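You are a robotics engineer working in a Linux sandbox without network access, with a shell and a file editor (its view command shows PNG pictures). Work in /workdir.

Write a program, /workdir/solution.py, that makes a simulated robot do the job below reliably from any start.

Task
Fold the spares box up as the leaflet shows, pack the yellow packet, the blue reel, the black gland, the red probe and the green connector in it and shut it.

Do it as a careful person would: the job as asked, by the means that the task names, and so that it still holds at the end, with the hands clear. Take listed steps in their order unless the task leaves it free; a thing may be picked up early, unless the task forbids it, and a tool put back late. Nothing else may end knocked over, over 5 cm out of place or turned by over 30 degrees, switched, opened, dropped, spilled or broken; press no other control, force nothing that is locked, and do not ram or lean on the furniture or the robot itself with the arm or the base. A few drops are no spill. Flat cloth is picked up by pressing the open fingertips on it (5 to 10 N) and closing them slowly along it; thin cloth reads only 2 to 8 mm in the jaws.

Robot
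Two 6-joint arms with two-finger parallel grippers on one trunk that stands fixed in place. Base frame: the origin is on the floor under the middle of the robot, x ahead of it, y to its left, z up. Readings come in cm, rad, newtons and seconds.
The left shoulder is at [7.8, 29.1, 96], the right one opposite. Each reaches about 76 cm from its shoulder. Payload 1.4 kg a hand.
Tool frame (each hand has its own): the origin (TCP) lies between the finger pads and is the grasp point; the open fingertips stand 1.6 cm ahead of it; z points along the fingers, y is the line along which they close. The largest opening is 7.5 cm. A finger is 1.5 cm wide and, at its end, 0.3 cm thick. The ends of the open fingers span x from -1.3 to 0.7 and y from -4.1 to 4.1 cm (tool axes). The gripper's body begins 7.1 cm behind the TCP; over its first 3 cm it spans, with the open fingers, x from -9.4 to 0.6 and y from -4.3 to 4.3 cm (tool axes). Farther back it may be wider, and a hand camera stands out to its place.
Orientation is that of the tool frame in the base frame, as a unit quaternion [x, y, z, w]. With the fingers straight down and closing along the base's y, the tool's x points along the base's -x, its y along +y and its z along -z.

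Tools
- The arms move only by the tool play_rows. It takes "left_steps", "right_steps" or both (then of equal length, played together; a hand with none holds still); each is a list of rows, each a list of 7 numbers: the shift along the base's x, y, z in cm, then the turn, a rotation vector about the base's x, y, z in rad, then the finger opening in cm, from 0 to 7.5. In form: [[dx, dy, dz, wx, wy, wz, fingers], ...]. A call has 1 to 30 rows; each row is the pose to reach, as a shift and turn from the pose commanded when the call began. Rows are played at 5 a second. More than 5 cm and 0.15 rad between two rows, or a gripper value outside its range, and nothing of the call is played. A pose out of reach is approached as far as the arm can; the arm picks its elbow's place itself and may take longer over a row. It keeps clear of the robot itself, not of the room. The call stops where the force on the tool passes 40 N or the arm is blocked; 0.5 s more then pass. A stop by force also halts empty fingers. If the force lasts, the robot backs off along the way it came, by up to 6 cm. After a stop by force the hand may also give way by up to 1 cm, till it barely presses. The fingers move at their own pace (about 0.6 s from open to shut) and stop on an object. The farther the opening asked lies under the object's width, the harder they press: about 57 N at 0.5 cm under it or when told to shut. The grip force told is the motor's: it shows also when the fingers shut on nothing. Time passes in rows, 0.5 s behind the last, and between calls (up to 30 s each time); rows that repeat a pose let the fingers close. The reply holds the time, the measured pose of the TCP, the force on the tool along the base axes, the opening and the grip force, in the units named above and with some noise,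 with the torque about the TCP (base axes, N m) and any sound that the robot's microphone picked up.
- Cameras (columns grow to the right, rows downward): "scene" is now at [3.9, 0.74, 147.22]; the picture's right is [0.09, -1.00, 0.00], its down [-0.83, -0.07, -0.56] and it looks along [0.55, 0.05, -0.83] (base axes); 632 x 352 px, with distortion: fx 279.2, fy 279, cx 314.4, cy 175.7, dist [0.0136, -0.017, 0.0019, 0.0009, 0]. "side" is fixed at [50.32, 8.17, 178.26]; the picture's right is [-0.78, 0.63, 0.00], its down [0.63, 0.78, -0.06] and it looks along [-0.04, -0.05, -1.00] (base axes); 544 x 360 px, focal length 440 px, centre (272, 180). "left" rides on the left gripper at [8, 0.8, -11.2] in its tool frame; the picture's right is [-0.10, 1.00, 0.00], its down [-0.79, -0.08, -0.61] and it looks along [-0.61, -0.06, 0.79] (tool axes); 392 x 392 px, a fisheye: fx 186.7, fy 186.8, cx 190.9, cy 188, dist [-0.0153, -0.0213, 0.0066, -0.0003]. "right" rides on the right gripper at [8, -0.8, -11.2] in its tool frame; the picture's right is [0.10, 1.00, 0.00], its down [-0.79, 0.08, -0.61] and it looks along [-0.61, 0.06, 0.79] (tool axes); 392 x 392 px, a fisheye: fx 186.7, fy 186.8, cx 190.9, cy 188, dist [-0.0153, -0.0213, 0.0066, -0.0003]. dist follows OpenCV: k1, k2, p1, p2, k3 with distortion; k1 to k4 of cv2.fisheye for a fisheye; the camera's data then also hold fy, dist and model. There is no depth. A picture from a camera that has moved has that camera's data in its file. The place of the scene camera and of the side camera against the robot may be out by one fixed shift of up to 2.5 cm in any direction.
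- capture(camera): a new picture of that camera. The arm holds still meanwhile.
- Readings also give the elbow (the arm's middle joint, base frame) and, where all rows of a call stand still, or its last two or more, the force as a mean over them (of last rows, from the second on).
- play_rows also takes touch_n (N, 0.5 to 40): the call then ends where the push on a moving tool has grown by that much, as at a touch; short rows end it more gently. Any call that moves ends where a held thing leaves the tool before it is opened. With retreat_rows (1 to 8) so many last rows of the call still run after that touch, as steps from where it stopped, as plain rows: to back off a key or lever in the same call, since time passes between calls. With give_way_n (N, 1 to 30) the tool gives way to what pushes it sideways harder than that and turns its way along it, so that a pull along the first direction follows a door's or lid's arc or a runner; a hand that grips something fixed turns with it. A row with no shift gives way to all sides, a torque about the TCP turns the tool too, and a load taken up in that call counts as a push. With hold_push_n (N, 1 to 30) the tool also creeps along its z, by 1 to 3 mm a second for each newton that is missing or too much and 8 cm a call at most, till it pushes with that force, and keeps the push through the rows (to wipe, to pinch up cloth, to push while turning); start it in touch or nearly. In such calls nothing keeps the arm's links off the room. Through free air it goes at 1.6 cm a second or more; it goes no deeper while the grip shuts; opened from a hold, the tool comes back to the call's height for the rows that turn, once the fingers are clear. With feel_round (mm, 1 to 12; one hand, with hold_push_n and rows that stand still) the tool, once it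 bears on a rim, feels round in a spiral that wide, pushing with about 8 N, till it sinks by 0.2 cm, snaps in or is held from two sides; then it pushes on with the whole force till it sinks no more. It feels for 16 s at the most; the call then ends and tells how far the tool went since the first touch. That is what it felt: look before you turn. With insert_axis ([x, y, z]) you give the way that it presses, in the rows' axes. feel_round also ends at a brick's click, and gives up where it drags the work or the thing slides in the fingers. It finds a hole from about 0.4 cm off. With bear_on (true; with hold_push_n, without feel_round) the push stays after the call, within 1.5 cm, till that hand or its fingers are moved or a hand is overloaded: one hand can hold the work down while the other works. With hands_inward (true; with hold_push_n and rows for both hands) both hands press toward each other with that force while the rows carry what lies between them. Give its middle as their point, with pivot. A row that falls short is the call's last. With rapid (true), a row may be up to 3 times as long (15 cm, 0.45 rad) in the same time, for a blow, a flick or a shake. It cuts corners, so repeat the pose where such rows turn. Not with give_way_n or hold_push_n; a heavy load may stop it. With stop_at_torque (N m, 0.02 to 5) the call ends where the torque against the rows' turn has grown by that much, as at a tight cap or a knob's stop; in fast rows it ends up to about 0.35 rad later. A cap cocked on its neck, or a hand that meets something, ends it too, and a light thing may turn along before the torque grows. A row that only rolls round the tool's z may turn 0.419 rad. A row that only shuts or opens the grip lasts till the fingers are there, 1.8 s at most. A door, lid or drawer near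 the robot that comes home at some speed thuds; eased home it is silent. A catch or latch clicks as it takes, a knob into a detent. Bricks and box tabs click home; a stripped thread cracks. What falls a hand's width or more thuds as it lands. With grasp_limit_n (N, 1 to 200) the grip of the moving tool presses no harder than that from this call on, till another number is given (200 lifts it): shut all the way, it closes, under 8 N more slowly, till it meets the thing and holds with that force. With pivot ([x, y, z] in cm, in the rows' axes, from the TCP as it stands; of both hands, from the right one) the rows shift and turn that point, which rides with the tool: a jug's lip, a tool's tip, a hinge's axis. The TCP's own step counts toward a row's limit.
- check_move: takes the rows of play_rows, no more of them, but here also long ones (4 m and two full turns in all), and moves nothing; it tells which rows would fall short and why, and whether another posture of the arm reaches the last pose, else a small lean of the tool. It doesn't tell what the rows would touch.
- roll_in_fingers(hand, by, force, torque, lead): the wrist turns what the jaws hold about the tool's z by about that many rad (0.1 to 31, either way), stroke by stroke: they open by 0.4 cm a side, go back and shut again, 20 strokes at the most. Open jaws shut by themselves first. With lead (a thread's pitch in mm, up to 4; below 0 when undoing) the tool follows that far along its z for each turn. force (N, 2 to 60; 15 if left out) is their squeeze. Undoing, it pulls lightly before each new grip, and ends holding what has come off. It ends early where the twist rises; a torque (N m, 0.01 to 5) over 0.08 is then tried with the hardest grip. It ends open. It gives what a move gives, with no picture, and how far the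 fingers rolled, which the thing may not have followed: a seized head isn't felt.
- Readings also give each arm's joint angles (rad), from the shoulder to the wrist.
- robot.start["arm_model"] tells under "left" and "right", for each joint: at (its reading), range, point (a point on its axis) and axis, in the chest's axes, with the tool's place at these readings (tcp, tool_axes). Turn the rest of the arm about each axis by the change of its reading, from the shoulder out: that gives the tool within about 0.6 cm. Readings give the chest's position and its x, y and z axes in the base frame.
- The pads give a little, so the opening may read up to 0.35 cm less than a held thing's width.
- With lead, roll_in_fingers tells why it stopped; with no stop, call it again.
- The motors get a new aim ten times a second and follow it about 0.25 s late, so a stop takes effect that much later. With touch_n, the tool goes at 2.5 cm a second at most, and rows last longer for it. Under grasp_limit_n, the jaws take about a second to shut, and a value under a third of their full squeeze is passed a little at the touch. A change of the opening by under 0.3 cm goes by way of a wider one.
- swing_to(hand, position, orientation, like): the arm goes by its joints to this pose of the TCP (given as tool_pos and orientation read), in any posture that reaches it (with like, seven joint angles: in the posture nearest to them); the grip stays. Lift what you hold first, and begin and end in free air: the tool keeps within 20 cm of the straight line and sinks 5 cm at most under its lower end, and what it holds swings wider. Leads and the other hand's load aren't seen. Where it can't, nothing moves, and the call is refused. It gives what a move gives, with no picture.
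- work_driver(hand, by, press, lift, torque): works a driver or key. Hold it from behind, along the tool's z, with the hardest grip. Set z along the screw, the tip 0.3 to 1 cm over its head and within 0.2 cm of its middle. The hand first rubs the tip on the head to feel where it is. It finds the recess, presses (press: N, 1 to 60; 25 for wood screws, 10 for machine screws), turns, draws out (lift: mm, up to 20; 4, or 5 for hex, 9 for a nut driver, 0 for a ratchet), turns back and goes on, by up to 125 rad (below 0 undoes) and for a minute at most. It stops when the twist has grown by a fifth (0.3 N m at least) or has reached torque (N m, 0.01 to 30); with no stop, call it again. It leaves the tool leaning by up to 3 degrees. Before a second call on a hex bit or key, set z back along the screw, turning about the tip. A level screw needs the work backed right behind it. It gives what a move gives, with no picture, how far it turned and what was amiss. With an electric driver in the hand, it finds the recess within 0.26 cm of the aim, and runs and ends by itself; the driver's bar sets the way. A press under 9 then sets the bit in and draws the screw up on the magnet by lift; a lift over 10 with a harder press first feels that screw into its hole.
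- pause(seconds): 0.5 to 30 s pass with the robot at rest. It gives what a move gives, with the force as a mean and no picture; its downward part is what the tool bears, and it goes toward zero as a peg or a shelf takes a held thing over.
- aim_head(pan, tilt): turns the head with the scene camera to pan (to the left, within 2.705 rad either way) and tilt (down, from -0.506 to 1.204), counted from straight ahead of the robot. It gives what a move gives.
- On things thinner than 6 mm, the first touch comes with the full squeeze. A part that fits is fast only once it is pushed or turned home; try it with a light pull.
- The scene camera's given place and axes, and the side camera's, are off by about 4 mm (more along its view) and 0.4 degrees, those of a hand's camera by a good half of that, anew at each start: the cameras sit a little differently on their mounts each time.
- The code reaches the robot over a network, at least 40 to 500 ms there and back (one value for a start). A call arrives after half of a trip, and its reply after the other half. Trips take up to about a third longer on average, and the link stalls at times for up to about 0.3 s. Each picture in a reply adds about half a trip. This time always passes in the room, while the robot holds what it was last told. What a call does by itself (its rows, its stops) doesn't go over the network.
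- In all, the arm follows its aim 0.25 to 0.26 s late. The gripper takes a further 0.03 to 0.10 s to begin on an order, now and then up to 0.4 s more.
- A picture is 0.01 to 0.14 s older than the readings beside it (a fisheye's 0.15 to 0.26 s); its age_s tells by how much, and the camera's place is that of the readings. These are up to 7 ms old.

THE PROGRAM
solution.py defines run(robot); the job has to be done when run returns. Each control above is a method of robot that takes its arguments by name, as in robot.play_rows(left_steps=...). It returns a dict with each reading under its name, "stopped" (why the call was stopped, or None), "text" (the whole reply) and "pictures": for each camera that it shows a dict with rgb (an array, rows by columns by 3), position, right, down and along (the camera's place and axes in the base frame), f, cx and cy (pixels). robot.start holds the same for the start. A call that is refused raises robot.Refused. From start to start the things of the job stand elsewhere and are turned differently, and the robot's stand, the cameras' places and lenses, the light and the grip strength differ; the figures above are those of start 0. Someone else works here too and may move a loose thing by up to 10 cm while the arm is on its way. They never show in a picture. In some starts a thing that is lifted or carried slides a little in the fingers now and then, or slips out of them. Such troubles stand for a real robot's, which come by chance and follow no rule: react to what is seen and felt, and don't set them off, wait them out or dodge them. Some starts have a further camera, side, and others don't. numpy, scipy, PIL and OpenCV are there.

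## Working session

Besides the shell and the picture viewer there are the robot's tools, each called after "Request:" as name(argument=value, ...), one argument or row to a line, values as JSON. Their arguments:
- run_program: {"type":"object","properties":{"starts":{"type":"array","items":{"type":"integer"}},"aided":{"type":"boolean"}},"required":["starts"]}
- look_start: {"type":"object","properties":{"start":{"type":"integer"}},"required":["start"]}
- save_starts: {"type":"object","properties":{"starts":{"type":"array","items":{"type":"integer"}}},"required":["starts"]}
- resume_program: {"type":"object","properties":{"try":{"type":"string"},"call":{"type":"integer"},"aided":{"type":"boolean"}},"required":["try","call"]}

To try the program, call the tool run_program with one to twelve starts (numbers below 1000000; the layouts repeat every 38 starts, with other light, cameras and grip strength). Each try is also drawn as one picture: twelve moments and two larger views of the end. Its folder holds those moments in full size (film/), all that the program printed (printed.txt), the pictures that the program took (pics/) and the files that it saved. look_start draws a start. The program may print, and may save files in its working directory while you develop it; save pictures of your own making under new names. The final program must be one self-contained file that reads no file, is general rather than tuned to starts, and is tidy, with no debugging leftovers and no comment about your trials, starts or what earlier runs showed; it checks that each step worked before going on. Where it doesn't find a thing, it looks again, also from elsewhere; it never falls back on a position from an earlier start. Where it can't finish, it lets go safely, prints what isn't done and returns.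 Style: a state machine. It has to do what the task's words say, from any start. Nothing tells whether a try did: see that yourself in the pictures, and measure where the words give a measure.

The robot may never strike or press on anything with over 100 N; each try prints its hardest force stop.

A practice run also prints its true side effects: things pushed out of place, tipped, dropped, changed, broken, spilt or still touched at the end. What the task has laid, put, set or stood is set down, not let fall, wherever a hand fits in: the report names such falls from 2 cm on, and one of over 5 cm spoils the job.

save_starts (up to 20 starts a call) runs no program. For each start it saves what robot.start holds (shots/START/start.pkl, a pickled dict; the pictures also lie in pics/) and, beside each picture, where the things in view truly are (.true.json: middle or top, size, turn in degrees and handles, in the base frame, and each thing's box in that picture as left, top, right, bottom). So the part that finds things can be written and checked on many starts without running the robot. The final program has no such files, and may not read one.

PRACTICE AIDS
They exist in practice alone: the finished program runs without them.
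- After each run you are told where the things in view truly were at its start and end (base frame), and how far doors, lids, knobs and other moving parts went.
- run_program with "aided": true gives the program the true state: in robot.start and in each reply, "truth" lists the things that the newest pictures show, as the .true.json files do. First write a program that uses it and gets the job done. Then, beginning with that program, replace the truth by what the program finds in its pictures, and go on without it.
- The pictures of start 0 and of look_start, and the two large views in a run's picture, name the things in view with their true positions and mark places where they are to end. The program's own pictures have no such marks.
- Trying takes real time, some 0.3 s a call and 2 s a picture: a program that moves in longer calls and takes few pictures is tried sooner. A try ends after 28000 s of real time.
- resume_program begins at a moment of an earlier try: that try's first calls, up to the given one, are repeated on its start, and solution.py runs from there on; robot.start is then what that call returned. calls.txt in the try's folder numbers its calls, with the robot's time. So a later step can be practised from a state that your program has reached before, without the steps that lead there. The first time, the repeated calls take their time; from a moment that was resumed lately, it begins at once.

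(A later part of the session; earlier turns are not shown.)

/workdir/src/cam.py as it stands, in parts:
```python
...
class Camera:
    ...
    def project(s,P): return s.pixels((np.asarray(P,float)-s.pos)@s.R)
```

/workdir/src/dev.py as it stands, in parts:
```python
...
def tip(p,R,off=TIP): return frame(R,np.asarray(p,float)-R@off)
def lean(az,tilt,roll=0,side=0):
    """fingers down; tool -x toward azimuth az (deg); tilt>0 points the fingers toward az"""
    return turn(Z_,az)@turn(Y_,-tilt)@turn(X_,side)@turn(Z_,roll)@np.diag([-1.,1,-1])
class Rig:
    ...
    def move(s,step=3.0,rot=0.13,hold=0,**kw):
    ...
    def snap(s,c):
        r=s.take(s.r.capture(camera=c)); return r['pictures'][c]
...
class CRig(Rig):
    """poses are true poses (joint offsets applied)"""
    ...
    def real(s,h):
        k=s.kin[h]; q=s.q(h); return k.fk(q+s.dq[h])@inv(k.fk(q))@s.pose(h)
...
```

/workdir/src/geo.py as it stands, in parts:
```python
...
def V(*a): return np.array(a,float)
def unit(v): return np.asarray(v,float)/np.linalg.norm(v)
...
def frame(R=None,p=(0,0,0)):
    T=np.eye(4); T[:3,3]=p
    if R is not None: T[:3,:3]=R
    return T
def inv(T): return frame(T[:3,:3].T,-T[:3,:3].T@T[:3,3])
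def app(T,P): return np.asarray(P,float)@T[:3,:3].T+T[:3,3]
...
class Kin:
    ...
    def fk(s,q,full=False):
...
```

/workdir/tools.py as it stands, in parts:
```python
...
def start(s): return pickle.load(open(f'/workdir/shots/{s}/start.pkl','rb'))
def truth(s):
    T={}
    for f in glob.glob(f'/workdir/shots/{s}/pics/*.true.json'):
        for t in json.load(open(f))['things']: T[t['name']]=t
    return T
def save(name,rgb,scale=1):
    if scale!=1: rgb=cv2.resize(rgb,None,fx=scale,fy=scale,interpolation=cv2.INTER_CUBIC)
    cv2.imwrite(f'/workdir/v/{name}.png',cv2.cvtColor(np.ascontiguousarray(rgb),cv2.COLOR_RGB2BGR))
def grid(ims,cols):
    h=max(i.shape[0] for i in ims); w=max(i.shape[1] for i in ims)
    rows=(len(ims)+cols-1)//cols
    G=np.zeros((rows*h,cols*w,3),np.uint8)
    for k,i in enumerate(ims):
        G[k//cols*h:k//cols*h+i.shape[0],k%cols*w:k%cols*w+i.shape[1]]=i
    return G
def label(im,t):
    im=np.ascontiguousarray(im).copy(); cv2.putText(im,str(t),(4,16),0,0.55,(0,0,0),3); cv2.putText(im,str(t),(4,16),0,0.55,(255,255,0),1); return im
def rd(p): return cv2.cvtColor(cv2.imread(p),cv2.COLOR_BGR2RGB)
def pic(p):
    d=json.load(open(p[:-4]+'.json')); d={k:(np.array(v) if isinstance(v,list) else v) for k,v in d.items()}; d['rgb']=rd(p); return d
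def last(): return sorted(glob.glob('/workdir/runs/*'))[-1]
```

```bash
cd /workdir && cat src/geo.py src/cam.py src/blank.py tools.py; head -c 9000 runs/012_start2/printed.txt
```

```text
import numpy as np, cv2
from scipy.spatial.transform import Rotation as Rot
X_,Y_,Z_=np.eye(3)
def V(*a): return np.array(a,float)
def unit(v): return np.asarray(v,float)/np.linalg.norm(v)
def turn(axis,deg): return Rot.from_rotvec(unit(axis)*np.radians(deg)).as_matrix()
def rotvec(R): return Rot.from_matrix(R).as_rotvec()
def expm(w): return Rot.from_rotvec(w).as_matrix()
def frame(R=None,p=(0,0,0)):
    T=np.eye(4); T[:3,3]=p
    if R is not None: T[:3,:3]=R
    return T
def inv(T): return frame(T[:3,:3].T,-T[:3,:3].T@T[:3,3])
def app(T,P): return np.asarray(P,float)@T[:3,:3].T+T[:3,3]
def about(p,axis,deg):
    R=turn(axis,deg); p=np.asarray(p,float); return frame(R,p-R@p)
def blend(A,B,t): return frame(expm(rotvec(B[:3,:3]@A[:3,:3].T)*t)@A[:3,:3],A[:3,3]+(B[:3,3]-A[:3,3])*t)
def axes(z,y):
    z=unit(z); y=unit(y-z*np.dot(y,z)); return np.array([np.cross(y,z),y,z]).T
class Kin:
    def __init__(s,m,chest):
        k=[0,1,3,4,5,6]
        s.at=np.array(m['at'])[k]; s.rng=np.array(m['range'])[k]
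        s.pt=app(chest,np.array(m['point'])[k]); s.ax=np.array([unit(a) for a in np.array(m['axis'])[k]])@chest[:3,:3].T
        u,_,vt=np.linalg.svd(np.array(m['tool_axes']).T); s.T0=chest@frame(u@vt,m['tcp'])
        s.K=[np.cross(np.eye(3),a) for a in s.ax]
    def fk(s,q,full=False):
        R=np.eye(3); p=np.zeros(3); P=[];A=[]
        for i in range(6):
            P.append(R@s.pt[i]+p); A.append(R@s.ax[i])
            d=q[i]-s.at[i]; K=s.K[i]; Ri=np.eye(3)+np.sin(d)*K+(1-np.cos(d))*K@K
            p=p+R@(s.pt[i]-Ri@s.pt[i]); R=R@Ri
        T=frame(R,p)@s.T0
        if not full: return T
        P=np.array(P);A=np.array(A)
        return T,np.vstack([np.cross(A,T[:3,3]-P).T,A.T]),P
    def ik(s,T,q=None):
        q=(s.at if q is None else q).copy(); W=V(1,1,1,20,20,20)
        for _ in range(40):
            C,J,_=s.fk(q,True); e=np.r_[T[:3,3]-C[:3,3],rotvec(T[:3,:3]@C[:3,:3].T)]*W
            if np.linalg.norm(e)<0.01: break
            J=J*W[:,None]; d=np.linalg.solve(J.T@J+0.3*np.eye(6),J.T@e)
            q=np.clip(q+d*min(1,0.4/np.abs(d).max()),s.rng[:,0],s.rng[:,1])
        return q,np.linalg.norm(e)
import numpy as np, cv2
class Camera:
    def __init__(s, pic):
        s.rgb=pic['rgb']; s.pos=np.array(pic['position'],float)
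        u,_,vt=np.linalg.svd(np.array([pic['right'],pic['down'],pic['along']],float).T); s.R=u@vt
        s.fx=pic['f']; s.fy=pic.get('fy',pic['f']); s.cx=pic['cx']; s.cy=pic['cy']
        s.fish=pic.get('model')=='fisheye'; s.dist=np.array(pic.get('dist',np.zeros(5)),float)
    def pixels(s,q):
        d=s.dist
        if s.fish:
            r=np.hypot(q[...,0],q[...,1])+1e-9; t=np.arctan2(r,q[...,2]); t2=t*t
            k=t*(1+t2*(d[0]+t2*(d[1]+t2*(d[2]+t2*d[3]))))/r
            x,y=q[...,0]*k,q[...,1]*k
        else:
            z=np.maximum(q[...,2],1e-3); a,b=q[...,0]/z,q[...,1]/z; r2=np.minimum(a*a+b*b,3)
            k=1+r2*(d[0]+r2*(d[1]+r2*d[4]))
            x=a*k+2*d[2]*a*b+d[3]*(r2+2*a*a); y=b*k+d[2]*(r2+2*b*b)+2*d[3]*a*b
        return np.stack([s.fx*x+s.cx,s.fy*y+s.cy],-1)
    def project(s,P): return s.pixels((np.asarray(P,float)-s.pos)@s.R)
import numpy as np, cv2
from geo import *
from cam import *
HALF=[(0,-17.85),(3.3,-17.85),(3.6,-18.15),(6.6,-18.15),(6.9,-17.85),(8.55,-17.85),(8.85,-12.9),(8.85,-12.3),(9.2,-12.3),None,
      (9.6,-12.8),(13.1,-12.8),(14.05,-11.0),(14.05,-6.83),(14.25,-6.83),(14.25,6.83),(14.05,6.83),(14.05,10.9),(13.1,12.7),(9.6,12.7),None,
      (8.8,13.15),(9.7,13.35),(10.5,13.9),(11.5,15.1),(12.95,17.7),(12.95,23.3),(8.8,24.85),None,(8.15,25.7),(7.0,29.9),(0,29.9)]
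def outline(step=0.5,half=HALF):
    P=[];N=[];I=[]
    for sx in (1,-1):
        for k,(a,b) in enumerate(zip(half,half[1:])):
            if a is None or b is None: continue
            a=V(*a);b=V(*b);L=np.linalg.norm(b-a)
            if L<0.9: continue
            t=(b-a)/L;n=max(1,int((L-0.5)/step))
            for u in (np.arange(n)+.5)/n:
                p=a+t*(0.25+u*(L-.5)); P.append([sx*p[0],p[1],0]); N.append([sx*t[1],-t[0],0]); I.append(k)
    return np.array(P),np.array(N),np.array(I)
OP,ON,OI=outline()
def sample(img,uv):
    sh=uv.shape[:-1]; uv=uv.reshape(-1,sh[-1],2).astype(np.float32)
    return cv2.remap(img,uv[...,0]-0.5,uv[...,1]-0.5,cv2.INTER_LINEAR,borderMode=cv2.BORDER_CONSTANT).reshape(sh+img.shape[2:])
def fit_flat(cam,B,ranges=(25,14,8,4,3,2.5),prior=None):
    img=cv2.GaussianBlur(cam.rgb[...,0].astype(np.float32),(0,0),0.6)
    white=np.percentile(img[img>10],92); B=B.copy()
    for rg in ranges:
        eye=app(inv(B),cam.pos); P=OP.copy(); P[:,2]=np.where(((eye-P)*ON).sum(1)>0,0.0,0.28)
        uv=cam.project(app(B,P)); tg=cam.project(app(B,P+np.cross(Z_,ON)*.05))-uv
        n=np.stack([tg[:,1],-tg[:,0]],1); n/=np.linalg.norm(n,axis=1)[:,None]+1e-9
        n*=np.sign(((cam.project(app(B,P+ON*.05))-uv)*n).sum(1))[:,None]
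        t=np.arange(-rg-3,rg+3.01,.25); S=sample(img,uv[:,None]+t[None,:,None]*n[:,None])
        G=(S[:,8:-16]-S[:,16:-8]); inner=S[:,2:-22]; outer=S[:,22:-2]; tt=t[12:-12]
        G=G*(inner>0.6*white)*(outer>0.2*white)*(inner>1.2*outer)
        k=(G*np.exp(-.5*(tt/rg)**2)).argmax(1); r=np.arange(len(k)); ok=(G[r,k]>0.1*white)&(k>0)&(k<len(tt)-1)
        w=np.maximum(G-0.5*G[r,k][:,None],0)*(np.abs(tt-tt[k][:,None])<1.6); off=(w*tt).sum(1)/(w.sum(1)+1e-9)
        if ok.sum()<20: return B,0,None
        goal=uv+n*off[:,None]
        for it in range(5):
            f=lambda d:((cam.project(app(B@frame(expm(d[3:]),d[:3]),P))-goal)*n).sum(1)[ok]
            e=f(np.zeros(6)); J=np.stack([(f(np.eye(6)[i]*1e-4)-e)/1e-4 for i in range(6)],1)
            w=1/(1+(e/max(.4,rg/(3+it*2)))**2)
            H=J.T@(J*w[:,None])+np.diag([1,1,1,300,300,300.])*(rg*rg/20)
            d=-np.linalg.solve(H,J.T@(w*e)); B=B@frame(expm(d[3:]),d[:3])
    e=((cam.project(app(B,P))-goal)*n).sum(1)
    px=np.abs(((cam.project(app(B,P+ON*.05))-cam.project(app(B,P)))*n).sum(1))/.05
    return B,int((ok&(np.abs(e)<.8)).sum()),dict(e=e,ok=ok,goal=goal,P=P,cm=-e/px)
import pickle, json, numpy as np, cv2, glob
def start(s): return pickle.load(open(f'/workdir/shots/{s}/start.pkl','rb'))
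def truth(s):
    T={}
    for f in glob.glob(f'/workdir/shots/{s}/pics/*.true.json'):
        for t in json.load(open(f))['things']: T[t['name']]=t
    return T
def save(name,rgb,scale=1):
    if scale!=1: rgb=cv2.resize(rgb,None,fx=scale,fy=scale,interpolation=cv2.INTER_CUBIC)
    cv2.imwrite(f'/workdir/v/{name}.png',cv2.cvtColor(np.ascontiguousarray(rgb),cv2.COLOR_RGB2BGR))
def grid(ims,cols):
    h=max(i.shape[0] for i in ims); w=max(i.shape[1] for i in ims)
    rows=(len(ims)+cols-1)//cols
    G=np.zeros((rows*h,cols*w,3),np.uint8)
    for k,i in enumerate(ims):
        G[k//cols*h:k//cols*h+i.shape[0],k%cols*w:k%cols*w+i.shape[1]]=i
    return G
def label(im,t):
    im=np.ascontiguousarray(im).copy(); cv2.putText(im,str(t),(4,16),0,0.55,(0,0,0),3); cv2.putText(im,str(t),(4,16),0,0.55,(255,255,0),1); return im
def rd(p): return cv2.cvtColor(cv2.imread(p),cv2.COLOR_BGR2RGB)
def pic(p):
    d=json.load(open(p[:-4]+'.json')); d={k:(np.array(v) if isinstance(v,list) else v) for k,v in d.items()}; d['rgb']=rd(p); return d
def last(): return sorted(glob.glob('/workdir/runs/*'))[-1]
grip [-8.2  -0.07 -0.3 ] 5.91 8.8 F [-2.5 -1.4 16.1]  box [32.5, -1.7, 72.1] 174.0 t0
a4 [-8.17 -0.09 -0.23] 5.87 7.8 F [-1.9 -1.8 17.6] LS=7 box [32.5, -1.7, 72.1] 174.0 t0
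a10 [-8.63  0.02 -0.23] 3.81 0.0 F [ 0.9  1.4 16.2]  box [32.5, -1.7, 72.1] 174.0 t0
a16 [-8.65 -0.15 -0.18] 1.51 0.0 F [-0.6 -1.3 15.4]  box [32.7, -1.7, 72.1] 174.0 t0
open [-8.2   0.06  0.94] 7.48 0.1 F [-0.   1.2  1.7]  box [32.5, -1.7, 72.1] 174.0 t0
grip [-7.98 -0.21 -0.29] 6.16 13.2 F [ 1.4 -0.1 16.7]  box [32.6, -1.7, 72.1] 174.0 t0
a15 [-7.8  -0.35 -0.18] 6.05 7.4 F [-1.8 -1.6 18.3] LS=21 box [32.6, -1.7, 72.1] 174.0 t0
a32 [-8.18 -0.21 -0.1 ] 3.2 0.0 F [ 0.7 -1.1 16.2] LS=7 box [32.7, -1.7, 72.1] 174.0 t0
a50 [-8.26 -0.3  -0.12] 0.0 39.6 F [-0.9 -2.  14.6] LS=7 box [33.1, -1.7, 72.1] 174.0 t0
open [-8.16  0.43  0.47] 7.49 0.1 F [-0.8 -0.3  0.6] LS=7 box [33.0, -1.7, 72.1] 174.0 t0
  ik err right 11.1 [ 0.51  1.58  0.03  1.54  1.19 -1.06]
  ik err right 8.9 [ 0.55  1.67  0.03  1.54  1.17 -1.03]
  ! ['right hand out of reach, approached as far as the arm can: row 11 (row 11: joint 4 at its end (1 is at the shoulder); short by 0.4 cm and 0.105 rad)']
at [-10.56  -0.14   6.69] 4.81 0.2 F [-2.8 -2.8 -1.2] LS=7 box [33.0, -1.7, 72.1] 174.0 t0
  ik err right 10.3 [ 0.55  1.47  0.43  1.39  1.17 -1.03]
  ! ['right hand out of reach, approached as far as the arm can: row 1 (row 1: joint 4 at its end (1 is at the shoulder); short by 0.9 cm and 0.105 rad)']
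grip [-12.95  -0.09   6.58] 0.01 32.4 F [-1.2 -2.3 -0.2] LS=7 box [33.0, -1.7, 72.1] 174.0 t0
  ik err right 10.3 [ 0.55  1.47  0.43  1.39  1.17 -1.03]
  ik err right 8.7 [ 0.56  1.45  0.43  1.4   1.22 -0.98]
  ik err right 7.2 [ 0.58  1.44  0.43  1.41  1.27 -0.94]
  ik err right 5.9 [ 0.61  1.43  0.43  1.44  1.32 -0.89]
  ik err right 2.0 [ 0.63  1.49  0.28  1.54  1.38 -0.85]
  ! ['right hand out of reach, approached as far as the arm can: row 1 (row 1: joint 4 at its end (1 is at the shoulder); short by 0.9 cm and 0.087 rad)']
top80 [-12.72   0.02   6.3 ] 0.01 32.3 F [-1.  -0.2  0.2] LS=7 box [33.0, -1.7, 72.1] 174.0 t0
  ik err right 7.0 [ 0.59  1.44  0.43  1.41  1.28 -0.93]
  ik err right 7.0 [ 0.59  1.44  0.43  1.41  1.28 -0.93]
  ! ['right hand out of reach, approached as far as the arm can: row 1 (row 1: joint 4 at its end (1 is at the shoulder); short by 1.4 cm and 0.105 rad)']
open [-12.45   0.16   5.95] 0.01 32.1 F [-2.6 -2.4 -0.9] LS=7 box [33.0, -1.7, 72.1] 174.0 t0
wait [-12.42   0.22   5.92] 0.01 33.2 F [-0.1 -0.6  0. ] LS=7 box [33.0, -1.7, 72.1] 174.0 t0
  ik err right 23.7 [ 0.46  1.55  0.43  1.38  0.94 -1.34]
  ! ['right hand out of reach, approached as far as the arm can: row 1 (row 1: joint 4 at its end (1 is at the shoulder); short by 0.6 cm and 0.122 rad)']
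grip [-12.42   0.23   5.92] 0.01 32.5 F [-0.8 -0.4  0.4] LS=7 box [33.0, -1.7, 72.1] 174.0 t0
  ik err right 23.7 [ 0.46  1.55  0.43  1.38  0.94 -1.34]
  ik err right 17.3 [ 0.49  1.52  0.43  1.38  1.03 -1.21]
  ik err right 11.2 [ 0.54  1.48  0.43  1.39  1.15 -1.06]
  ik err right 6.1 [ 0.6   1.43  0.43  1.43  1.31 -0.9 ]
  ! ['right hand out of reach, approached as far as the arm can: row 1 (row 1: joint 4 at its end (1 is at the shoulder); short by 0.5 cm and 0.087 rad)']
top107 [-12.27   0.32   5.8 ] 0.01 33.2 F [-1.2 -0.3 -0.4] LS=7 box [33.0, -1.7, 72.1] 174.0 t0
open [-7.38  0.08  2.07] 3.5 0.0 F [-0.4 -0.4  0. ] LS=7 box [33.0, -1.7, 72.1] 174.0 t0
wait [-7.39  0.06  2.09] 3.5 0.0 F [-0.5  1.1  0.4] LS=7 box [33.0, -1.7, 72.1] 174.0 t0
  ik err right 23.5 [ 0.47  1.57  0.43  1.38  0.93 -1.35]
  ! ['right hand out of reach, approached as far as the arm can: row 3 (row 3: joint 4 at its end (1 is at the shoulder); short by 0.3 cm and 0.087 rad)']
grip [-9.34 -0.17  1.5 ] 0.0 29.3 F [-1.4 -0.3 -1.4] LS=7 box [33.0, -1.7, 72.1] 174.0 t0
  ik err right 23.5 [ 0.47  1.57  0.43  1.38  0.93 -1.36]
  ik err right 17.2 [ 0.49  1.53  0.43  1.38  1.02 -1.22]
  ik err right 11.2 [ 0.54  1.48  0.43  1.39  1.15 -1.06]
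  ik err right 6.1 [ 0.6   1.43  0.43  1.43  1.31 -0.9 ]
  ! ['right hand out of reach, approached as far as the arm can: row 1 (row 1: joint 4 at its end (1 is at the shoulder); short by 0.4 cm and 0.087 rad)']
top107 [-9.21  0.16  1.19] 0.0 29.1 F [0.3 0.4 0.3] LS=7 box [33.0, -1.7, 72.1] 174.0 t0
open [-7.45  0.13  2.09] 3.5 0.1 F [-1.6 -0.8  0.5] LS=7 box [33.0, -1.7, 72.1] 174.0 t0
wait [-7.44  0.12  2.12] 3.5 0.0 F [-0.8 -1.5 -0.9] LS=7 box [33.0, -1.7, 72.1] 174.0 t0
  ik err right 23.5 [ 0.47  1.57  0.43  1.38  0.93 -1.35]
  ! ['right hand out of reach, approached as far as the arm can: row 3 (row 3: joint 4 at its end (1 is at the shoulder); short by 0.3 cm and 0.087 rad)']
grip [-9.75 -0.31  2.  ] 0.0 30.0 F [-1.1 -1.5 -1. ] LS=7 box [33.0, -1.7, 72.1] 174.0 t0
  ik err right 23.5 [ 0.47  1.57  0.43  1.38  0.93 -1.36]
  ik err right 16.1 [ 0.5   1.52  0.43  1.38  1.04 -1.19]
  ik err right 9.2 [ 0.56  1.46  0.43  1.39  1.2  -1.  ]
  ! ['right hand out of reach, approached as far as the arm can: row 1 (row 1: joint 4 at its end (1 is at the shoulder); short by 0.4 cm and 0.087 rad)']
top125 [-9.39  0.14  1.45] 0.0 29.3 F [-1.  -0.9 -1. ] LS=7 box [33.0, -1.7, 72.1] 174.0 t0
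open [-7.01 -0.04  1.54] 3.5 0.0 F [-1.2 -0.5 -0.3] LS=7 box [33.0, -1.7, 72.1] 174.0 t0
wait [-6.99 -0.04  1.55] 3.5 0.1 F [-1.7 -0.3  0. ] LS=7 box [33.0, -1.7, 72.1] 174.0 t0
  ik err right 23.8 [ 0.42  1.73  0.03  1.54  0.98 -1.32]
  ! ['right hand out of reach, approached as far as the arm can: row 5 (row 5: joint 4 at its end (1 is at the shoulder); short by 0.7 cm and 0.105 rad)']
wait [-9.77 -0.09  1.83] 3.5 0.1 F [ 1.4 -0.1  0.4] LS=7 box [33.0, -1.7, 72.1] 174.0 t0
```

View /workdir/start0/pics/000_scene.png

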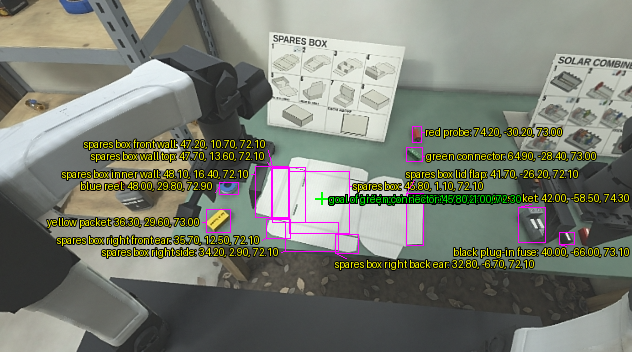

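```bash
cd /workdir && ls v runs runs/012_start2 runs/012_start2/film runs/012_start2/pics; python -c "
from tools import *
import json
T=truth(2)
for n,t in T.items(): print(json.dumps(t)[:420])
"
```

```text
runs:
003_start0
004_start0
004_start3
005_start2
006_start2
007_start2
008_start2
009_start2
010_start2
011_start2
012_start2

runs/012_start2:
calls.txt
film
film.png
pics
printed.txt
solution.py

runs/012_start2/film:
00_0s.png
01_7s.png
02_18s.png
03_24s.png
04_35s.png
05_43s.png
06_74s.png
07_80s.png
08_96s.png
09_107s.png
10_142s.png
11_142s.png

runs/012_start2/pics:
000_left.json
000_left.png
000_right.json
000_right.png
000_scene.json
000_scene.png
000_side.json
000_side.png
004_right.json
004_right.png
015_right.json
015_right.png
049_scene.json
049_scene.png
050_right.json
050_right.png

v:
a.png
g0.png
g12.png
g24.png
g36.png
s0.png
s0leaf.png
s0side.png
{"name": "spares box", "centre": [32.4, -1.7, 72.1], "size": [18.3, 14.3, 0.3], "yaw": 174.0, "tilt": 0, "foot_top_z": [72.0, 72.3], "box": [33, 60, 135, 166]}
{"name": "yellow packet", "centre": [46.2, 28.9, 73.0], "size": [5.6, 3.4, 2.0], "yaw": -27.0, "tilt": 0, "foot_top_z": [72.0, 74.0], "box": [233, 142, 264, 173]}
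{"name": "spares box inside", "top": [32.4, -1.9, 72.3], "size": [15.6, 10.6], "yaw": 174.0}
{"name": "blue reel", "centre": [53.8, 11.5, 72.9], "size": [5.2, 5.2, 1.8], "yaw": -170.0, "tilt": 0, "foot_top_z": [72.0, 73.8], "box": [156, 188, 181, 210]}
{"name": "black gland", "centre": [29.8, 33.9, 73.1], "size": [2.6, 4.2, 2.3], "yaw": 108.0, "tilt": 0, "foot_top_z": [72.0, 74.3], "box": [263, 63, 284, 91]}
{"name": "red probe", "centre": [55.3, -26.8, 73.0], "size": [2.3, 6.6, 2.0], "yaw": -86.0, "tilt": 0, "foot_top_z": [72.0, 74.0], "box": [44, 206, 58, 224]}
{"name": "green connector", "centre": [48.9, -15.2, 73.0], "size": [4.7, 1.5, 2.1], "yaw": 36.0, "tilt": 0, "foot_top_z": [72.0, 74.1], "box": [57, 187, 75, 205]}
{"name": "spares box inner wall", "centre": [33.9, 13.7, 72.1], "handles": [[34.1, 15.4, 72.1]], "moves": "turns", "axis": [1.0, -0.1, 0.0], "pivot": [33.7, 11.2, 72.1], "now": -0.0, "shut_open": [90.0, 0.0], "box": [131, 58, 180, 155]}
{"name": "spares box wall top", "centre": [33.6, 10.8, 72.1], "moves": "turns", "axis": [1.0, -0.1, 0.0], "pivot": [33.6, 10.5, 72.1], "now": -0.0, "shut_open": [90.0, 0.0], "box": [127, 59, 158, 155]}
{"name": "spares box front wall", "centre": [33.4, 8.0, 72.1], "moves": "turns", "axis": [1.0, -0.1, 0.0], "pivot": [33.1, 5.4, 72.1], "now": -0.0, "shut_open": [90.0, 0.0], "box": [95, 57, 157, 159]}
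{"name": "spares box left front ear", "centre": [45.0, 6.8, 72.1], "handles": [[44.2, 9.2, 72.1]], "moves": "turns", "axis": [1.0, -0.1, 0.0], "pivot": [44.8, 3.9, 72.1], "now": -0.0, "shut_open": [90.0, 0.0], "box": [123, 156, 154, 177]}
{"name": "surge arrester socket", "centre": [32.0, -58.5, 74.3], "size": [3.6, 8.2, 4.6], "yaw": -83.0, "tilt": 0, "foot_top_z": [72.0, 76.6]}
{"name": "spares box right front ear", "centre": [21.7, 9.1, 72.1], "handles": [[22.4, 11.3, 72.1]], "moves": "turns", "axis": [1.0, -0.1, 0.0], "pivot": [21.4, 6.2, 72.1], "now": -0.0, "shut_open": [90.0, 0.0], "box": [97, 33, 146, 67]}
{"name": "spares box lid flap", "centre": [29.7, -29.3, 72.1], "handles": [[29.6, -30.6, 72.1]], "moves": "turns", "axis": [-1.0, 0.1, 0.0], "pivot": [29.9, -27.2, 72.1], "now": 0.0, "shut_open": [90.0, 0.0], "box": [-7, 100, 34, 172]}
{"name": "spares box left side", "centre": [44.1, -2.9, 72.1], "moves": "turns", "axis": [-0.1, -1.0, 0.0], "pivot": [41.5, -2.6, 72.1], "now": -0.0, "shut_open": [90.0, 0.0], "box": [69, 157, 129, 182]}
{"name": "black plug-in fuse", "centre": [30.0, -66.0, 73.1], "size": [1.6, 4.4, 2.2], "yaw": -86.0, "tilt": 0, "foot_top_z": [72.0, 74.2]}
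```

View /workdir/v/s0leaf.png

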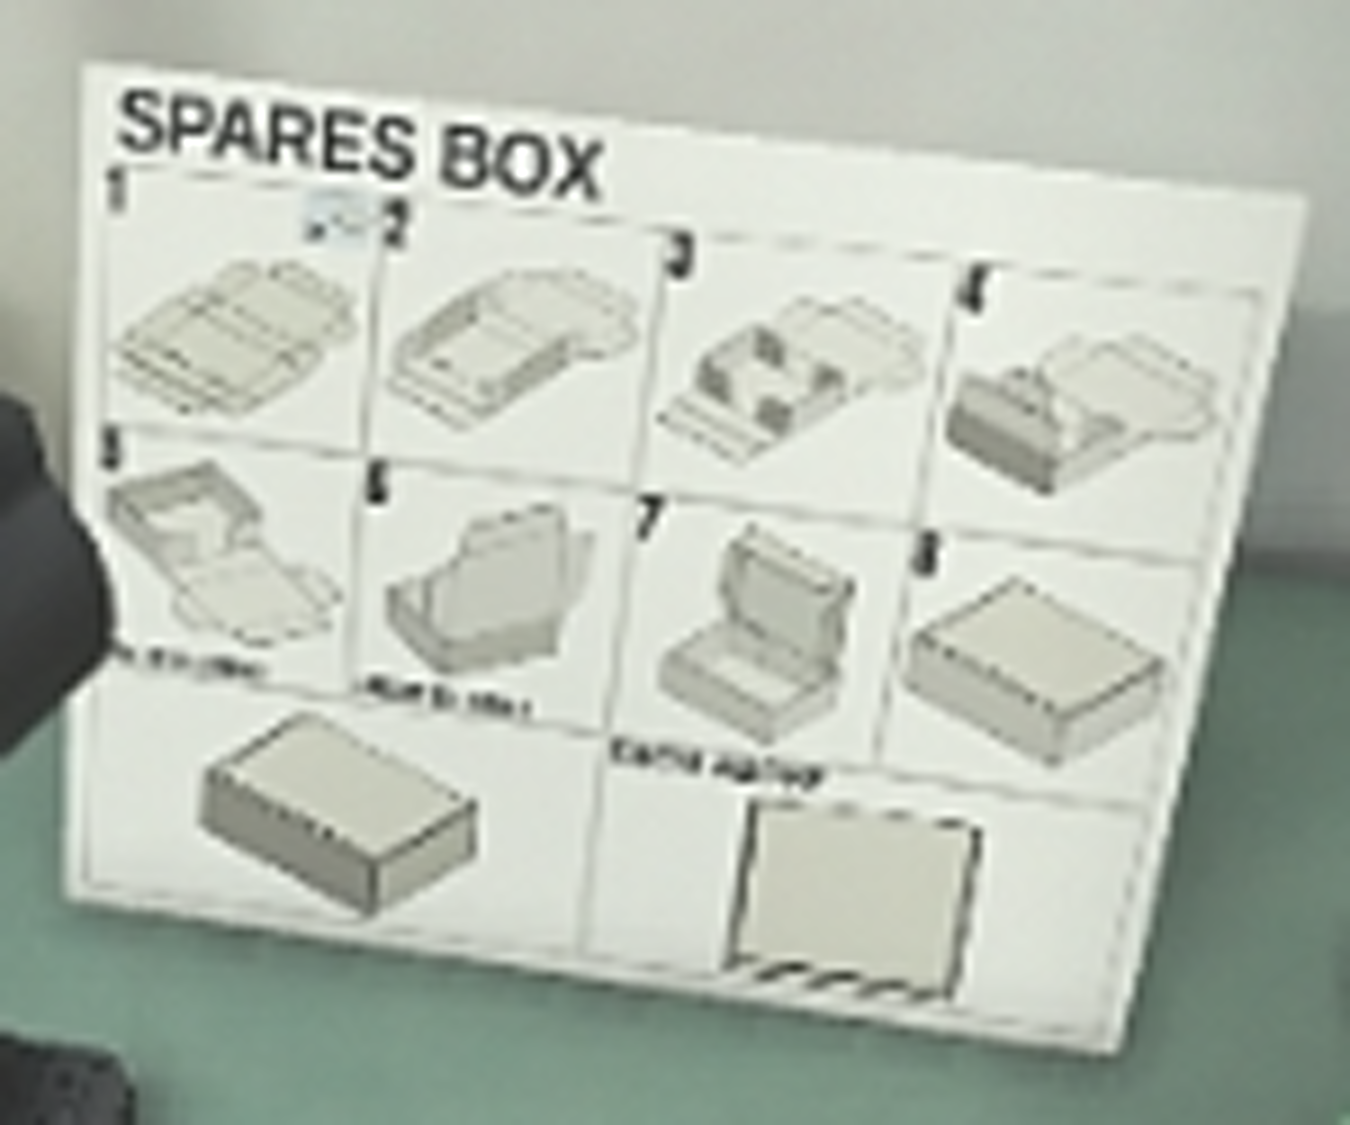

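View /workdir/runs/012_start2/film.png

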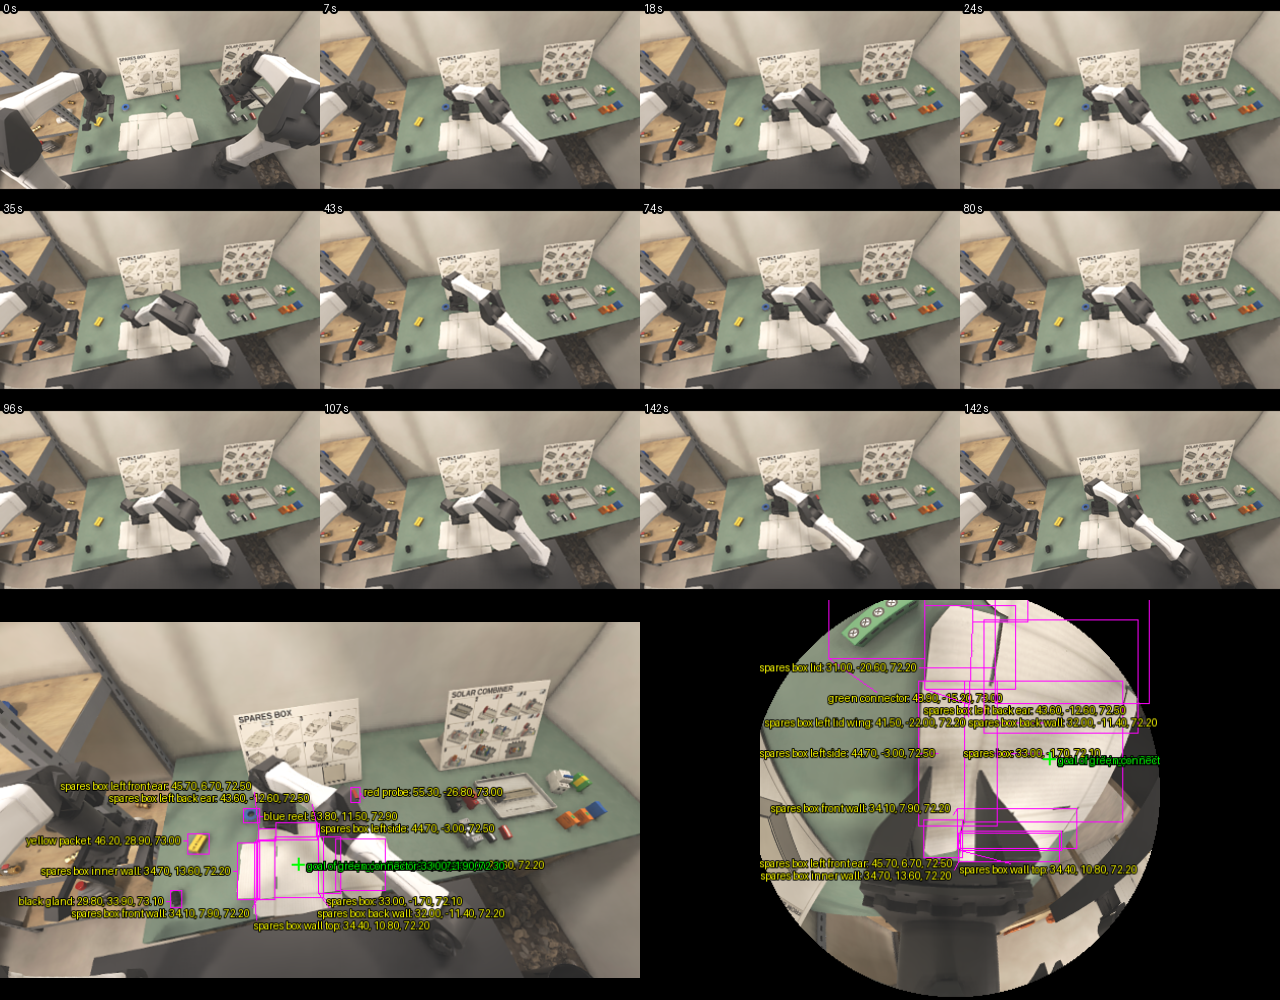

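```bash
cd /workdir && cat > solution.py <<'E'
import sys; sys.path.insert(0,'/workdir/src')
from dev import *
def run(robot):
    g=CRig(robot,2)
    g.move(left=(tip((34,14,88),lean(-90,25)),7.5))
    for az,gap in ((0,7.5),(0,0),(90,7.5),(90,0),(45,3)):
        g.move(right=(tip((34,-9 if az else -5,88),lean(az,0)),gap),hold=4)
        g.snap('left'); print(g.real('right').tolist(),g.real('left').tolist(),file=open('poses.txt','a'))
E
python - <<'E'
import sys; sys.path.insert(0,'/workdir/src')
from geo import *
import pickle
np.set_printoptions(precision=2,suppress=True,linewidth=150)
m=pickle.load(open('/workdir/shots/0/start.pkl','rb'))['arm_model']
for h in m:
    k=Kin(m[h],frame(None,(0,0,96))); print(h,k.rng.T); T,J,P=k.fk(k.at,True); print(app(inv(T),P)); print(J[3:].T@T[:3,:3])
E
```

```text
left [[-2.58 -1.54  0.03 -1.54  0.03 -2.06]
 [ 3.02  2.06  3.05  1.54  3.11  2.06]]
[[ 22.99  13.42   8.42]
 [ 21.19  12.52   4.33]
 [ 18.21  10.97 -21.86]
 [ -4.39  -0.03 -24.03]
 [ -7.95  -1.73 -16.63]
 [ -4.41  -0.01 -13.1 ]]
[[-0.    0.    1.  ]
 [-0.44  0.9  -0.  ]
 [-0.44  0.9  -0.  ]
 [-0.44  0.9  -0.  ]
 [-0.9  -0.44 -0.  ]
 [-0.   -0.   -1.  ]]
right [[-2.58 -1.54  0.03 -1.54  0.03 -2.06]
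 [ 3.02  2.06  3.05  1.54  3.11  2.06]]
[[ 21.18  15.19   6.19]
 [ 19.45  14.15   2.11]
 [ 17.4   12.69 -24.17]
 [ -4.37  -0.06 -24.02]
 [ -7.81  -2.   -16.63]
 [ -4.4    0.   -13.09]]
[[ 0.   -0.01 -1.  ]
 [-0.51  0.86 -0.01]
 [-0.51  0.86 -0.01]
 [-0.51  0.86 -0.01]
 [ 0.86  0.51 -0.  ]
 [-0.   -0.    1.  ]]
```

Request:
run_program(
  starts=[2],
  aided=true,
)

```text
start 2: the program ran to its end; ended at 24 s after 11 calls; force stops 0; side effects: none; picture: runs/013_start2/film.png
truly, at the start (base frame, cm): spares box middle [32.4, -1.7, 72.1], turned 174.0 degrees; yellow packet middle [46.2, 28.9, 73.0], turned -27.0 degrees; spares box inside top [32.4, -1.9, 72.3], turned 174.0 degrees; blue reel middle [53.8, 11.5, 72.9], turned -170.0 degrees; black gland middle [29.8, 33.9, 73.1], turned 108.0 degrees; red probe middle [55.3, -26.8, 73.0], turned -86.0 degrees; green connector middle [48.9, -15.2, 73.0], turned 36.0 degrees; spares box inner wall middle [33.9, 13.7, 72.1], turned to -0.0 degrees (shut 90.0, open 0.0); spares box wall top middle [33.6, 10.8, 72.1], turned to -0.0 degrees (shut 90.0, open 0.0); spares box front wall middle [33.4, 8.0, 72.1], turned to -0.0 degrees (shut 90.0, open 0.0); spares box left front ear middle [45.0, 6.8, 72.1], turned to -0.0 degrees (shut 90.0, open 0.0); surge arrester socket middle [32.0, -58.5, 74.3], turned -83.0 degrees; spares box right front ear middle [21.7, 9.1, 72.1], turned to -0.0 degrees (shut 90.0, open 0.0); spares box lid flap middle [29.7, -29.3, 72.1], turned to 0.0 degrees (shut 90.0, open 0.0); spares box left side middle [44.1, -2.9, 72.1], turned to -0.0 degrees (shut 90.0, open 0.0); black plug-in fuse middle [30.0, -66.0, 73.1], turned -86.0 degrees
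truly, at the end (base frame, cm): spares box middle [32.4, -1.7, 72.1], turned 174.0 degrees; yellow packet middle [46.2, 28.9, 73.0], turned -27.0 degrees; spares box inside top [32.4, -1.9, 72.3], turned 174.0 degrees; blue reel middle [53.8, 11.5, 72.9], turned -170.0 degrees; black gland middle [29.8, 33.9, 73.1], turned 108.0 degrees; red probe middle [55.3, -26.8, 73.0], turned -86.0 degrees; green connector middle [48.9, -15.2, 73.0], turned 36.0 degrees; spares box inner wall middle [33.9, 13.7, 72.1], turned to -0.0 degrees (shut 90.0, open 0.0); spares box wall top middle [33.6, 10.8, 72.1], turned to -0.0 degrees (shut 90.0, open 0.0); spares box back wall middle [31.5, -11.4, 72.1], turned to -0.0 degrees (shut 90.0, open 0.0); spares box front wall middle [33.4, 8.0, 72.1], turned to -0.0 degrees (shut 90.0, open 0.0); spares box left back ear middle [43.1, -12.5, 72.1], turned to 0.0 degrees (shut 90.0, open 0.0); spares box left side middle [44.1, -2.9, 72.1], turned to -0.0 degrees (shut 90.0, open 0.0); spares box lid middle [30.6, -20.6, 72.1], turned to -0.0 degrees (shut 90.0, open 0.0); spares box left front ear middle [45.0, 6.8, 72.1], turned to -0.0 degrees (shut 90.0, open 0.0); spares box right front ear middle [21.7, 9.1, 72.1], turned to -0.0 degrees (shut 90.0, open 0.0)
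truly, parts that move: spares box inner wall turns from 90 (shut) to 0 (open) degrees: -0 at the start, -0 to -0 on the way, -0 at the end; spares box wall top turns from 90 (shut) to 0 (open) degrees: -0 at the start, -0 to -0 on the way, -0 at the end; spares box front wall turns from 90 (shut) to 0 (open) degrees: -0 at the start, -0 to -0 on the way, -0 at the end; spares box left front ear turns from 90 (shut) to 0 (open) degrees: -0 at the start, -0 to -0 on the way, -0 at the end; spares box right front ear turns from 90 (shut) to 0 (open) degrees: -0 at the start, -0 to -0 on the way, -0 at the end; spares box lid flap turns from 90 (shut) to 0 (open) degrees: 0 at the start, 0 to 0 on the way, 0 at the end; spares box left side turns from 90 (shut) to 0 (open) degrees: -0 at the start, -0 to -0 on the way, -0 at the end; spares box right side turns from 90 (shut) to 0 (open) degrees: -0 at the start, -0 to -0 on the way, -0 at the end
```

```bash
cd /workdir && python - <<'E'
import sys; sys.path.insert(0,'/workdir/src')
from tools import *
from geo import *
from cam import *
import re
fs=sorted(glob.glob(last()+'/pics/*_left.png'))[1:]
L=open(last()+'/poses.txt').read().splitlines()
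import pickle
dq,mount,_=pickle.load(open('cal/2.pkl','rb'))
ims=[]
for f,l in zip(fs,L):
    a,b=l.split(']] [['); R=np.array(eval(a+']]')); Lf=np.array(eval('[['+b))
    c=Camera(pic(f))
    # camera true pose: nominal mount in tool frame
    Rm=np.array([[-0.10,1,0],[-0.79,-0.08,-0.61],[-0.61,-0.06,0.79]]).T; u,_,vt=np.linalg.svd(Rm)
    C=Lf@mount['left']@frame(u@vt,(8,.8,-11.2)); c.pos=C[:3,3]; c.R=C[:3,:3]
    e=app(inv(R),c.pos); ax=0 if abs(e[1])>abs(e[0]) else 1
    u,v=np.meshgrid(np.arange(-13,12,.05),np.arange(-17,4,.05))
    P=np.zeros(u.shape+(3,)); P[...,ax]=u; P[...,2]=v
    uv=c.project(app(R,P)).astype(np.float32)
    im=cv2.remap(np.clip((c.rgb/255.)**.55*255,0,255).astype(np.uint8),uv[...,0]-.5,uv[...,1]-.5,cv2.INTER_CUBIC)
    for x in range(-12,12,2): cv2.line(im,(int((x+13)*20),0),(int((x+13)*20),420),(255,0,0) if x==0 else (255,255,0),1)
    for x in range(-16,4,2): cv2.line(im,(0,int((x+17)*20)),(500,int((x+17)*20)),(255,0,0) if x==0 else (255,255,0),1)
    ims.append(label(im,'xy'[ax]+str(e.round(0))))
ims.append(rd(fs[1]))
save('a',grid(ims,3))
E
```

```text
(no output)
```

View /workdir/v/a.png

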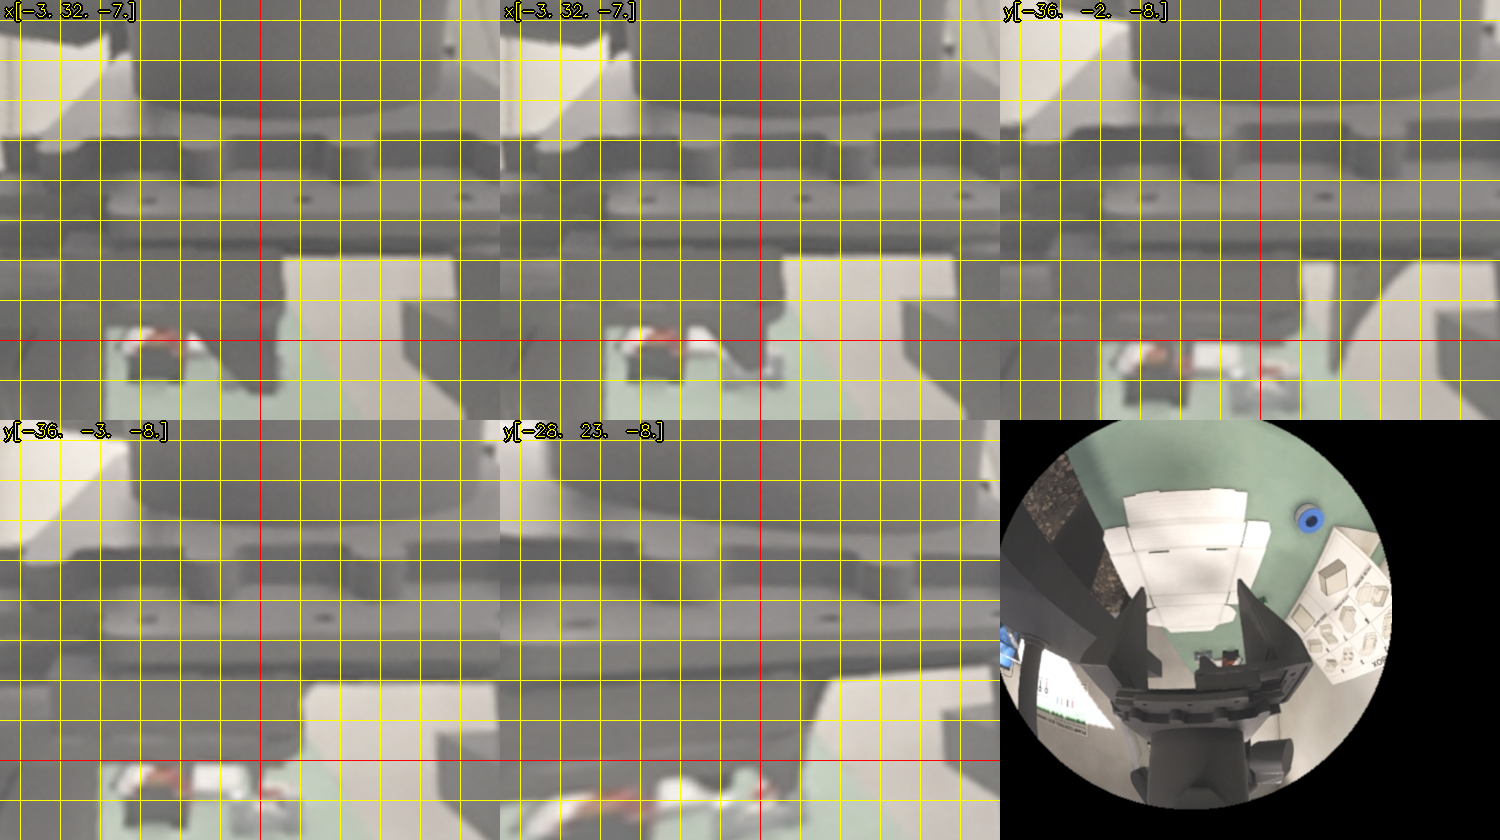

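```bash
cd /workdir && cat > solution.py <<'E'
import sys; sys.path.insert(0,'/workdir/src')
from dev import *
def run(robot):
    g=CRig(robot,2)
    d=unit(V(.55,-.83,0)); c=V(38,-4,88); a0=np.degrees(np.arctan2(d[1],d[0]))
    g.move(left=(tip((30,20,92),lean(0,0)),7.5))
    g.move(left=(tip(c-d*13+V(0,0,-4),lean(a0,80)),7.5))
    for az,gap in ((90,7.5),(90,0),(0,7.5),(0,0),(45,3)):
        g.move(right=(tip(c,lean(a0+az,0)),gap),hold=4)
        g.snap('left'); print(g.real('right').tolist(),g.real('left').tolist(),file=open('poses.txt','a'))
E
cat > fing.py <<'E'
import sys; sys.path.insert(0,'/workdir/src')
from tools import *
from geo import *
from cam import *
fs=sorted(glob.glob(last()+'/pics/*_left.png'))[1:]
L=open(last()+'/poses.txt').read().splitlines()
import pickle
dq,mount,_=pickle.load(open('cal/2.pkl','rb'))
ims=[]
for f,l in zip(fs,L):
    a,b=l.split(']] [['); R=np.array(eval(a+']]')); Lf=np.array(eval('[['+b))
    c=Camera(pic(f))
    Rm=np.array([[-0.10,1,0],[-0.79,-0.08,-0.61],[-0.61,-0.06,0.79]]).T; u,_,vt=np.linalg.svd(Rm)
    C=Lf@mount['left']@frame(u@vt,(8,.8,-11.2)); c.pos=C[:3,3]; c.R=C[:3,:3]
    e=app(inv(R),c.pos); ax=0 if abs(e[1])>abs(e[0]) else 1
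    u,v=np.meshgrid(np.arange(-13,12,.05),np.arange(-17,4,.05))
    P=np.zeros(u.shape+(3,)); P[...,ax]=u; P[...,2]=v
    uv=c.project(app(R,P)).astype(np.float32)
    im=cv2.remap(np.clip((c.rgb/255.)**.55*255,0,255).astype(np.uint8),uv[...,0]-.5,uv[...,1]-.5,cv2.INTER_CUBIC)
    o=im.copy()
    for x in range(-12,12,2): cv2.line(im,(int((x+13)*20),0),(int((x+13)*20),420),(255,0,0) if x==0 else (255,255,0),1)
    for x in range(-16,4,2): cv2.line(im,(0,int((x+17)*20)),(500,int((x+17)*20)),(255,0,0) if x==0 else (255,255,0),1)
    ims.append(label(o//2+im//2,'xy'[ax]+str(e.round(0))))
ims.append(rd(fs[1]))
save('a',grid(ims,3))
E
```

```text
(no output)
```

Request:
run_program(
  starts=[2],
)

```text
start 2: the program ran to its end; ended at 26 s after 12 calls; force stops 0; side effects: none; picture: runs/014_start2/film.png
truly, at the start (base frame, cm): spares box middle [32.4, -1.7, 72.1], turned 174.0 degrees; yellow packet middle [46.2, 28.9, 73.0], turned -27.0 degrees; spares box inside top [32.4, -1.9, 72.3], turned 174.0 degrees; blue reel middle [53.8, 11.5, 72.9], turned -170.0 degrees; black gland middle [29.8, 33.9, 73.1], turned 108.0 degrees; red probe middle [55.3, -26.8, 73.0], turned -86.0 degrees; green connector middle [48.9, -15.2, 73.0], turned 36.0 degrees; spares box inner wall middle [33.9, 13.7, 72.1], turned to -0.0 degrees (shut 90.0, open 0.0); spares box wall top middle [33.6, 10.8, 72.1], turned to -0.0 degrees (shut 90.0, open 0.0); spares box front wall middle [33.4, 8.0, 72.1], turned to -0.0 degrees (shut 90.0, open 0.0); spares box left front ear middle [45.0, 6.8, 72.1], turned to -0.0 degrees (shut 90.0, open 0.0); surge arrester socket middle [32.0, -58.5, 74.3], turned -83.0 degrees; spares box right front ear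 middle [21.7, 9.1, 72.1], turned to -0.0 degrees (shut 90.0, open 0.0); spares box lid flap middle [29.7, -29.3, 72.1], turned to 0.0 degrees (shut 90.0, open 0.0); spares box left side middle [44.1, -2.9, 72.1], turned to -0.0 degrees (shut 90.0, open 0.0); black plug-in fuse middle [30.0, -66.0, 73.1], turned -86.0 degrees
truly, at the end (base frame, cm): spares box middle [32.4, -1.7, 72.1], turned 174.0 degrees; yellow packet middle [46.2, 28.9, 73.0], turned -27.0 degrees; spares box inside top [32.4, -1.9, 72.3], turned 174.0 degrees; blue reel middle [53.8, 11.5, 72.9], turned -170.0 degrees; black gland middle [29.8, 33.9, 73.1], turned 108.0 degrees; red probe middle [55.3, -26.8, 73.0], turned -86.0 degrees; green connector middle [48.9, -15.2, 73.0], turned 36.0 degrees; spares box front wall middle [33.4, 8.0, 72.1], turned to -0.0 degrees (shut 90.0, open 0.0); spares box wall top middle [33.6, 10.8, 72.1], turned to -0.0 degrees (shut 90.0, open 0.0); spares box inner wall middle [33.9, 13.7, 72.1], turned to -0.0 degrees (shut 90.0, open 0.0); spares box right front ear middle [21.7, 9.1, 72.1], turned to -0.0 degrees (shut 90.0, open 0.0); spares box left side middle [44.1, -2.9, 72.1], turned to -0.0 degrees (shut 90.0, open 0.0); spares box right side middle [20.7, -0.6, 72.1], turned to -0.0 degrees (shut 90.0, open 0.0); spares box left front ear middle [45.0, 6.8, 72.1], turned to -0.0 degrees (shut 90.0, open 0.0); spares box back wall middle [31.5, -11.4, 72.1], turned to -0.0 degrees (shut 90.0, open 0.0); spares box left back ear middle [43.1, -12.5, 72.1], turned to 0.0 degrees (shut 90.0, open 0.0)
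truly, parts that move: spares box inner wall turns from 90 (shut) to 0 (open) degrees: -0 at the start, -0 to -0 on the way, -0 at the end; spares box wall top turns from 90 (shut) to 0 (open) degrees: -0 at the start, -0 to -0 on the way, -0 at the end; spares box front wall turns from 90 (shut) to 0 (open) degrees: -0 at the start, -0 to -0 on the way, -0 at the end; spares box left front ear turns from 90 (shut) to 0 (open) degrees: -0 at the start, -0 to -0 on the way, -0 at the end; spares box right front ear turns from 90 (shut) to 0 (open) degrees: -0 at the start, -0 to -0 on the way, -0 at the end; spares box lid flap turns from 90 (shut) to 0 (open) degrees: 0 at the start, 0 to 0 on the way, 0 at the end; spares box left side turns from 90 (shut) to 0 (open) degrees: -0 at the start, -0 to -0 on the way, -0 at the end; spares box right side turns from 90 (shut) to 0 (open) degrees: -0 at the start, -0 to -0 on the way, -0 at the end
  ! ['left hand out of reach, approached as far as the arm can: row 13 (row 13: joint 3, 4 at its end (1 is at the shoulder); short by 1.1 cm and 0.122 rad)']
```

```bash
cd /workdir && python fing.py
```

```text
(no output)
```

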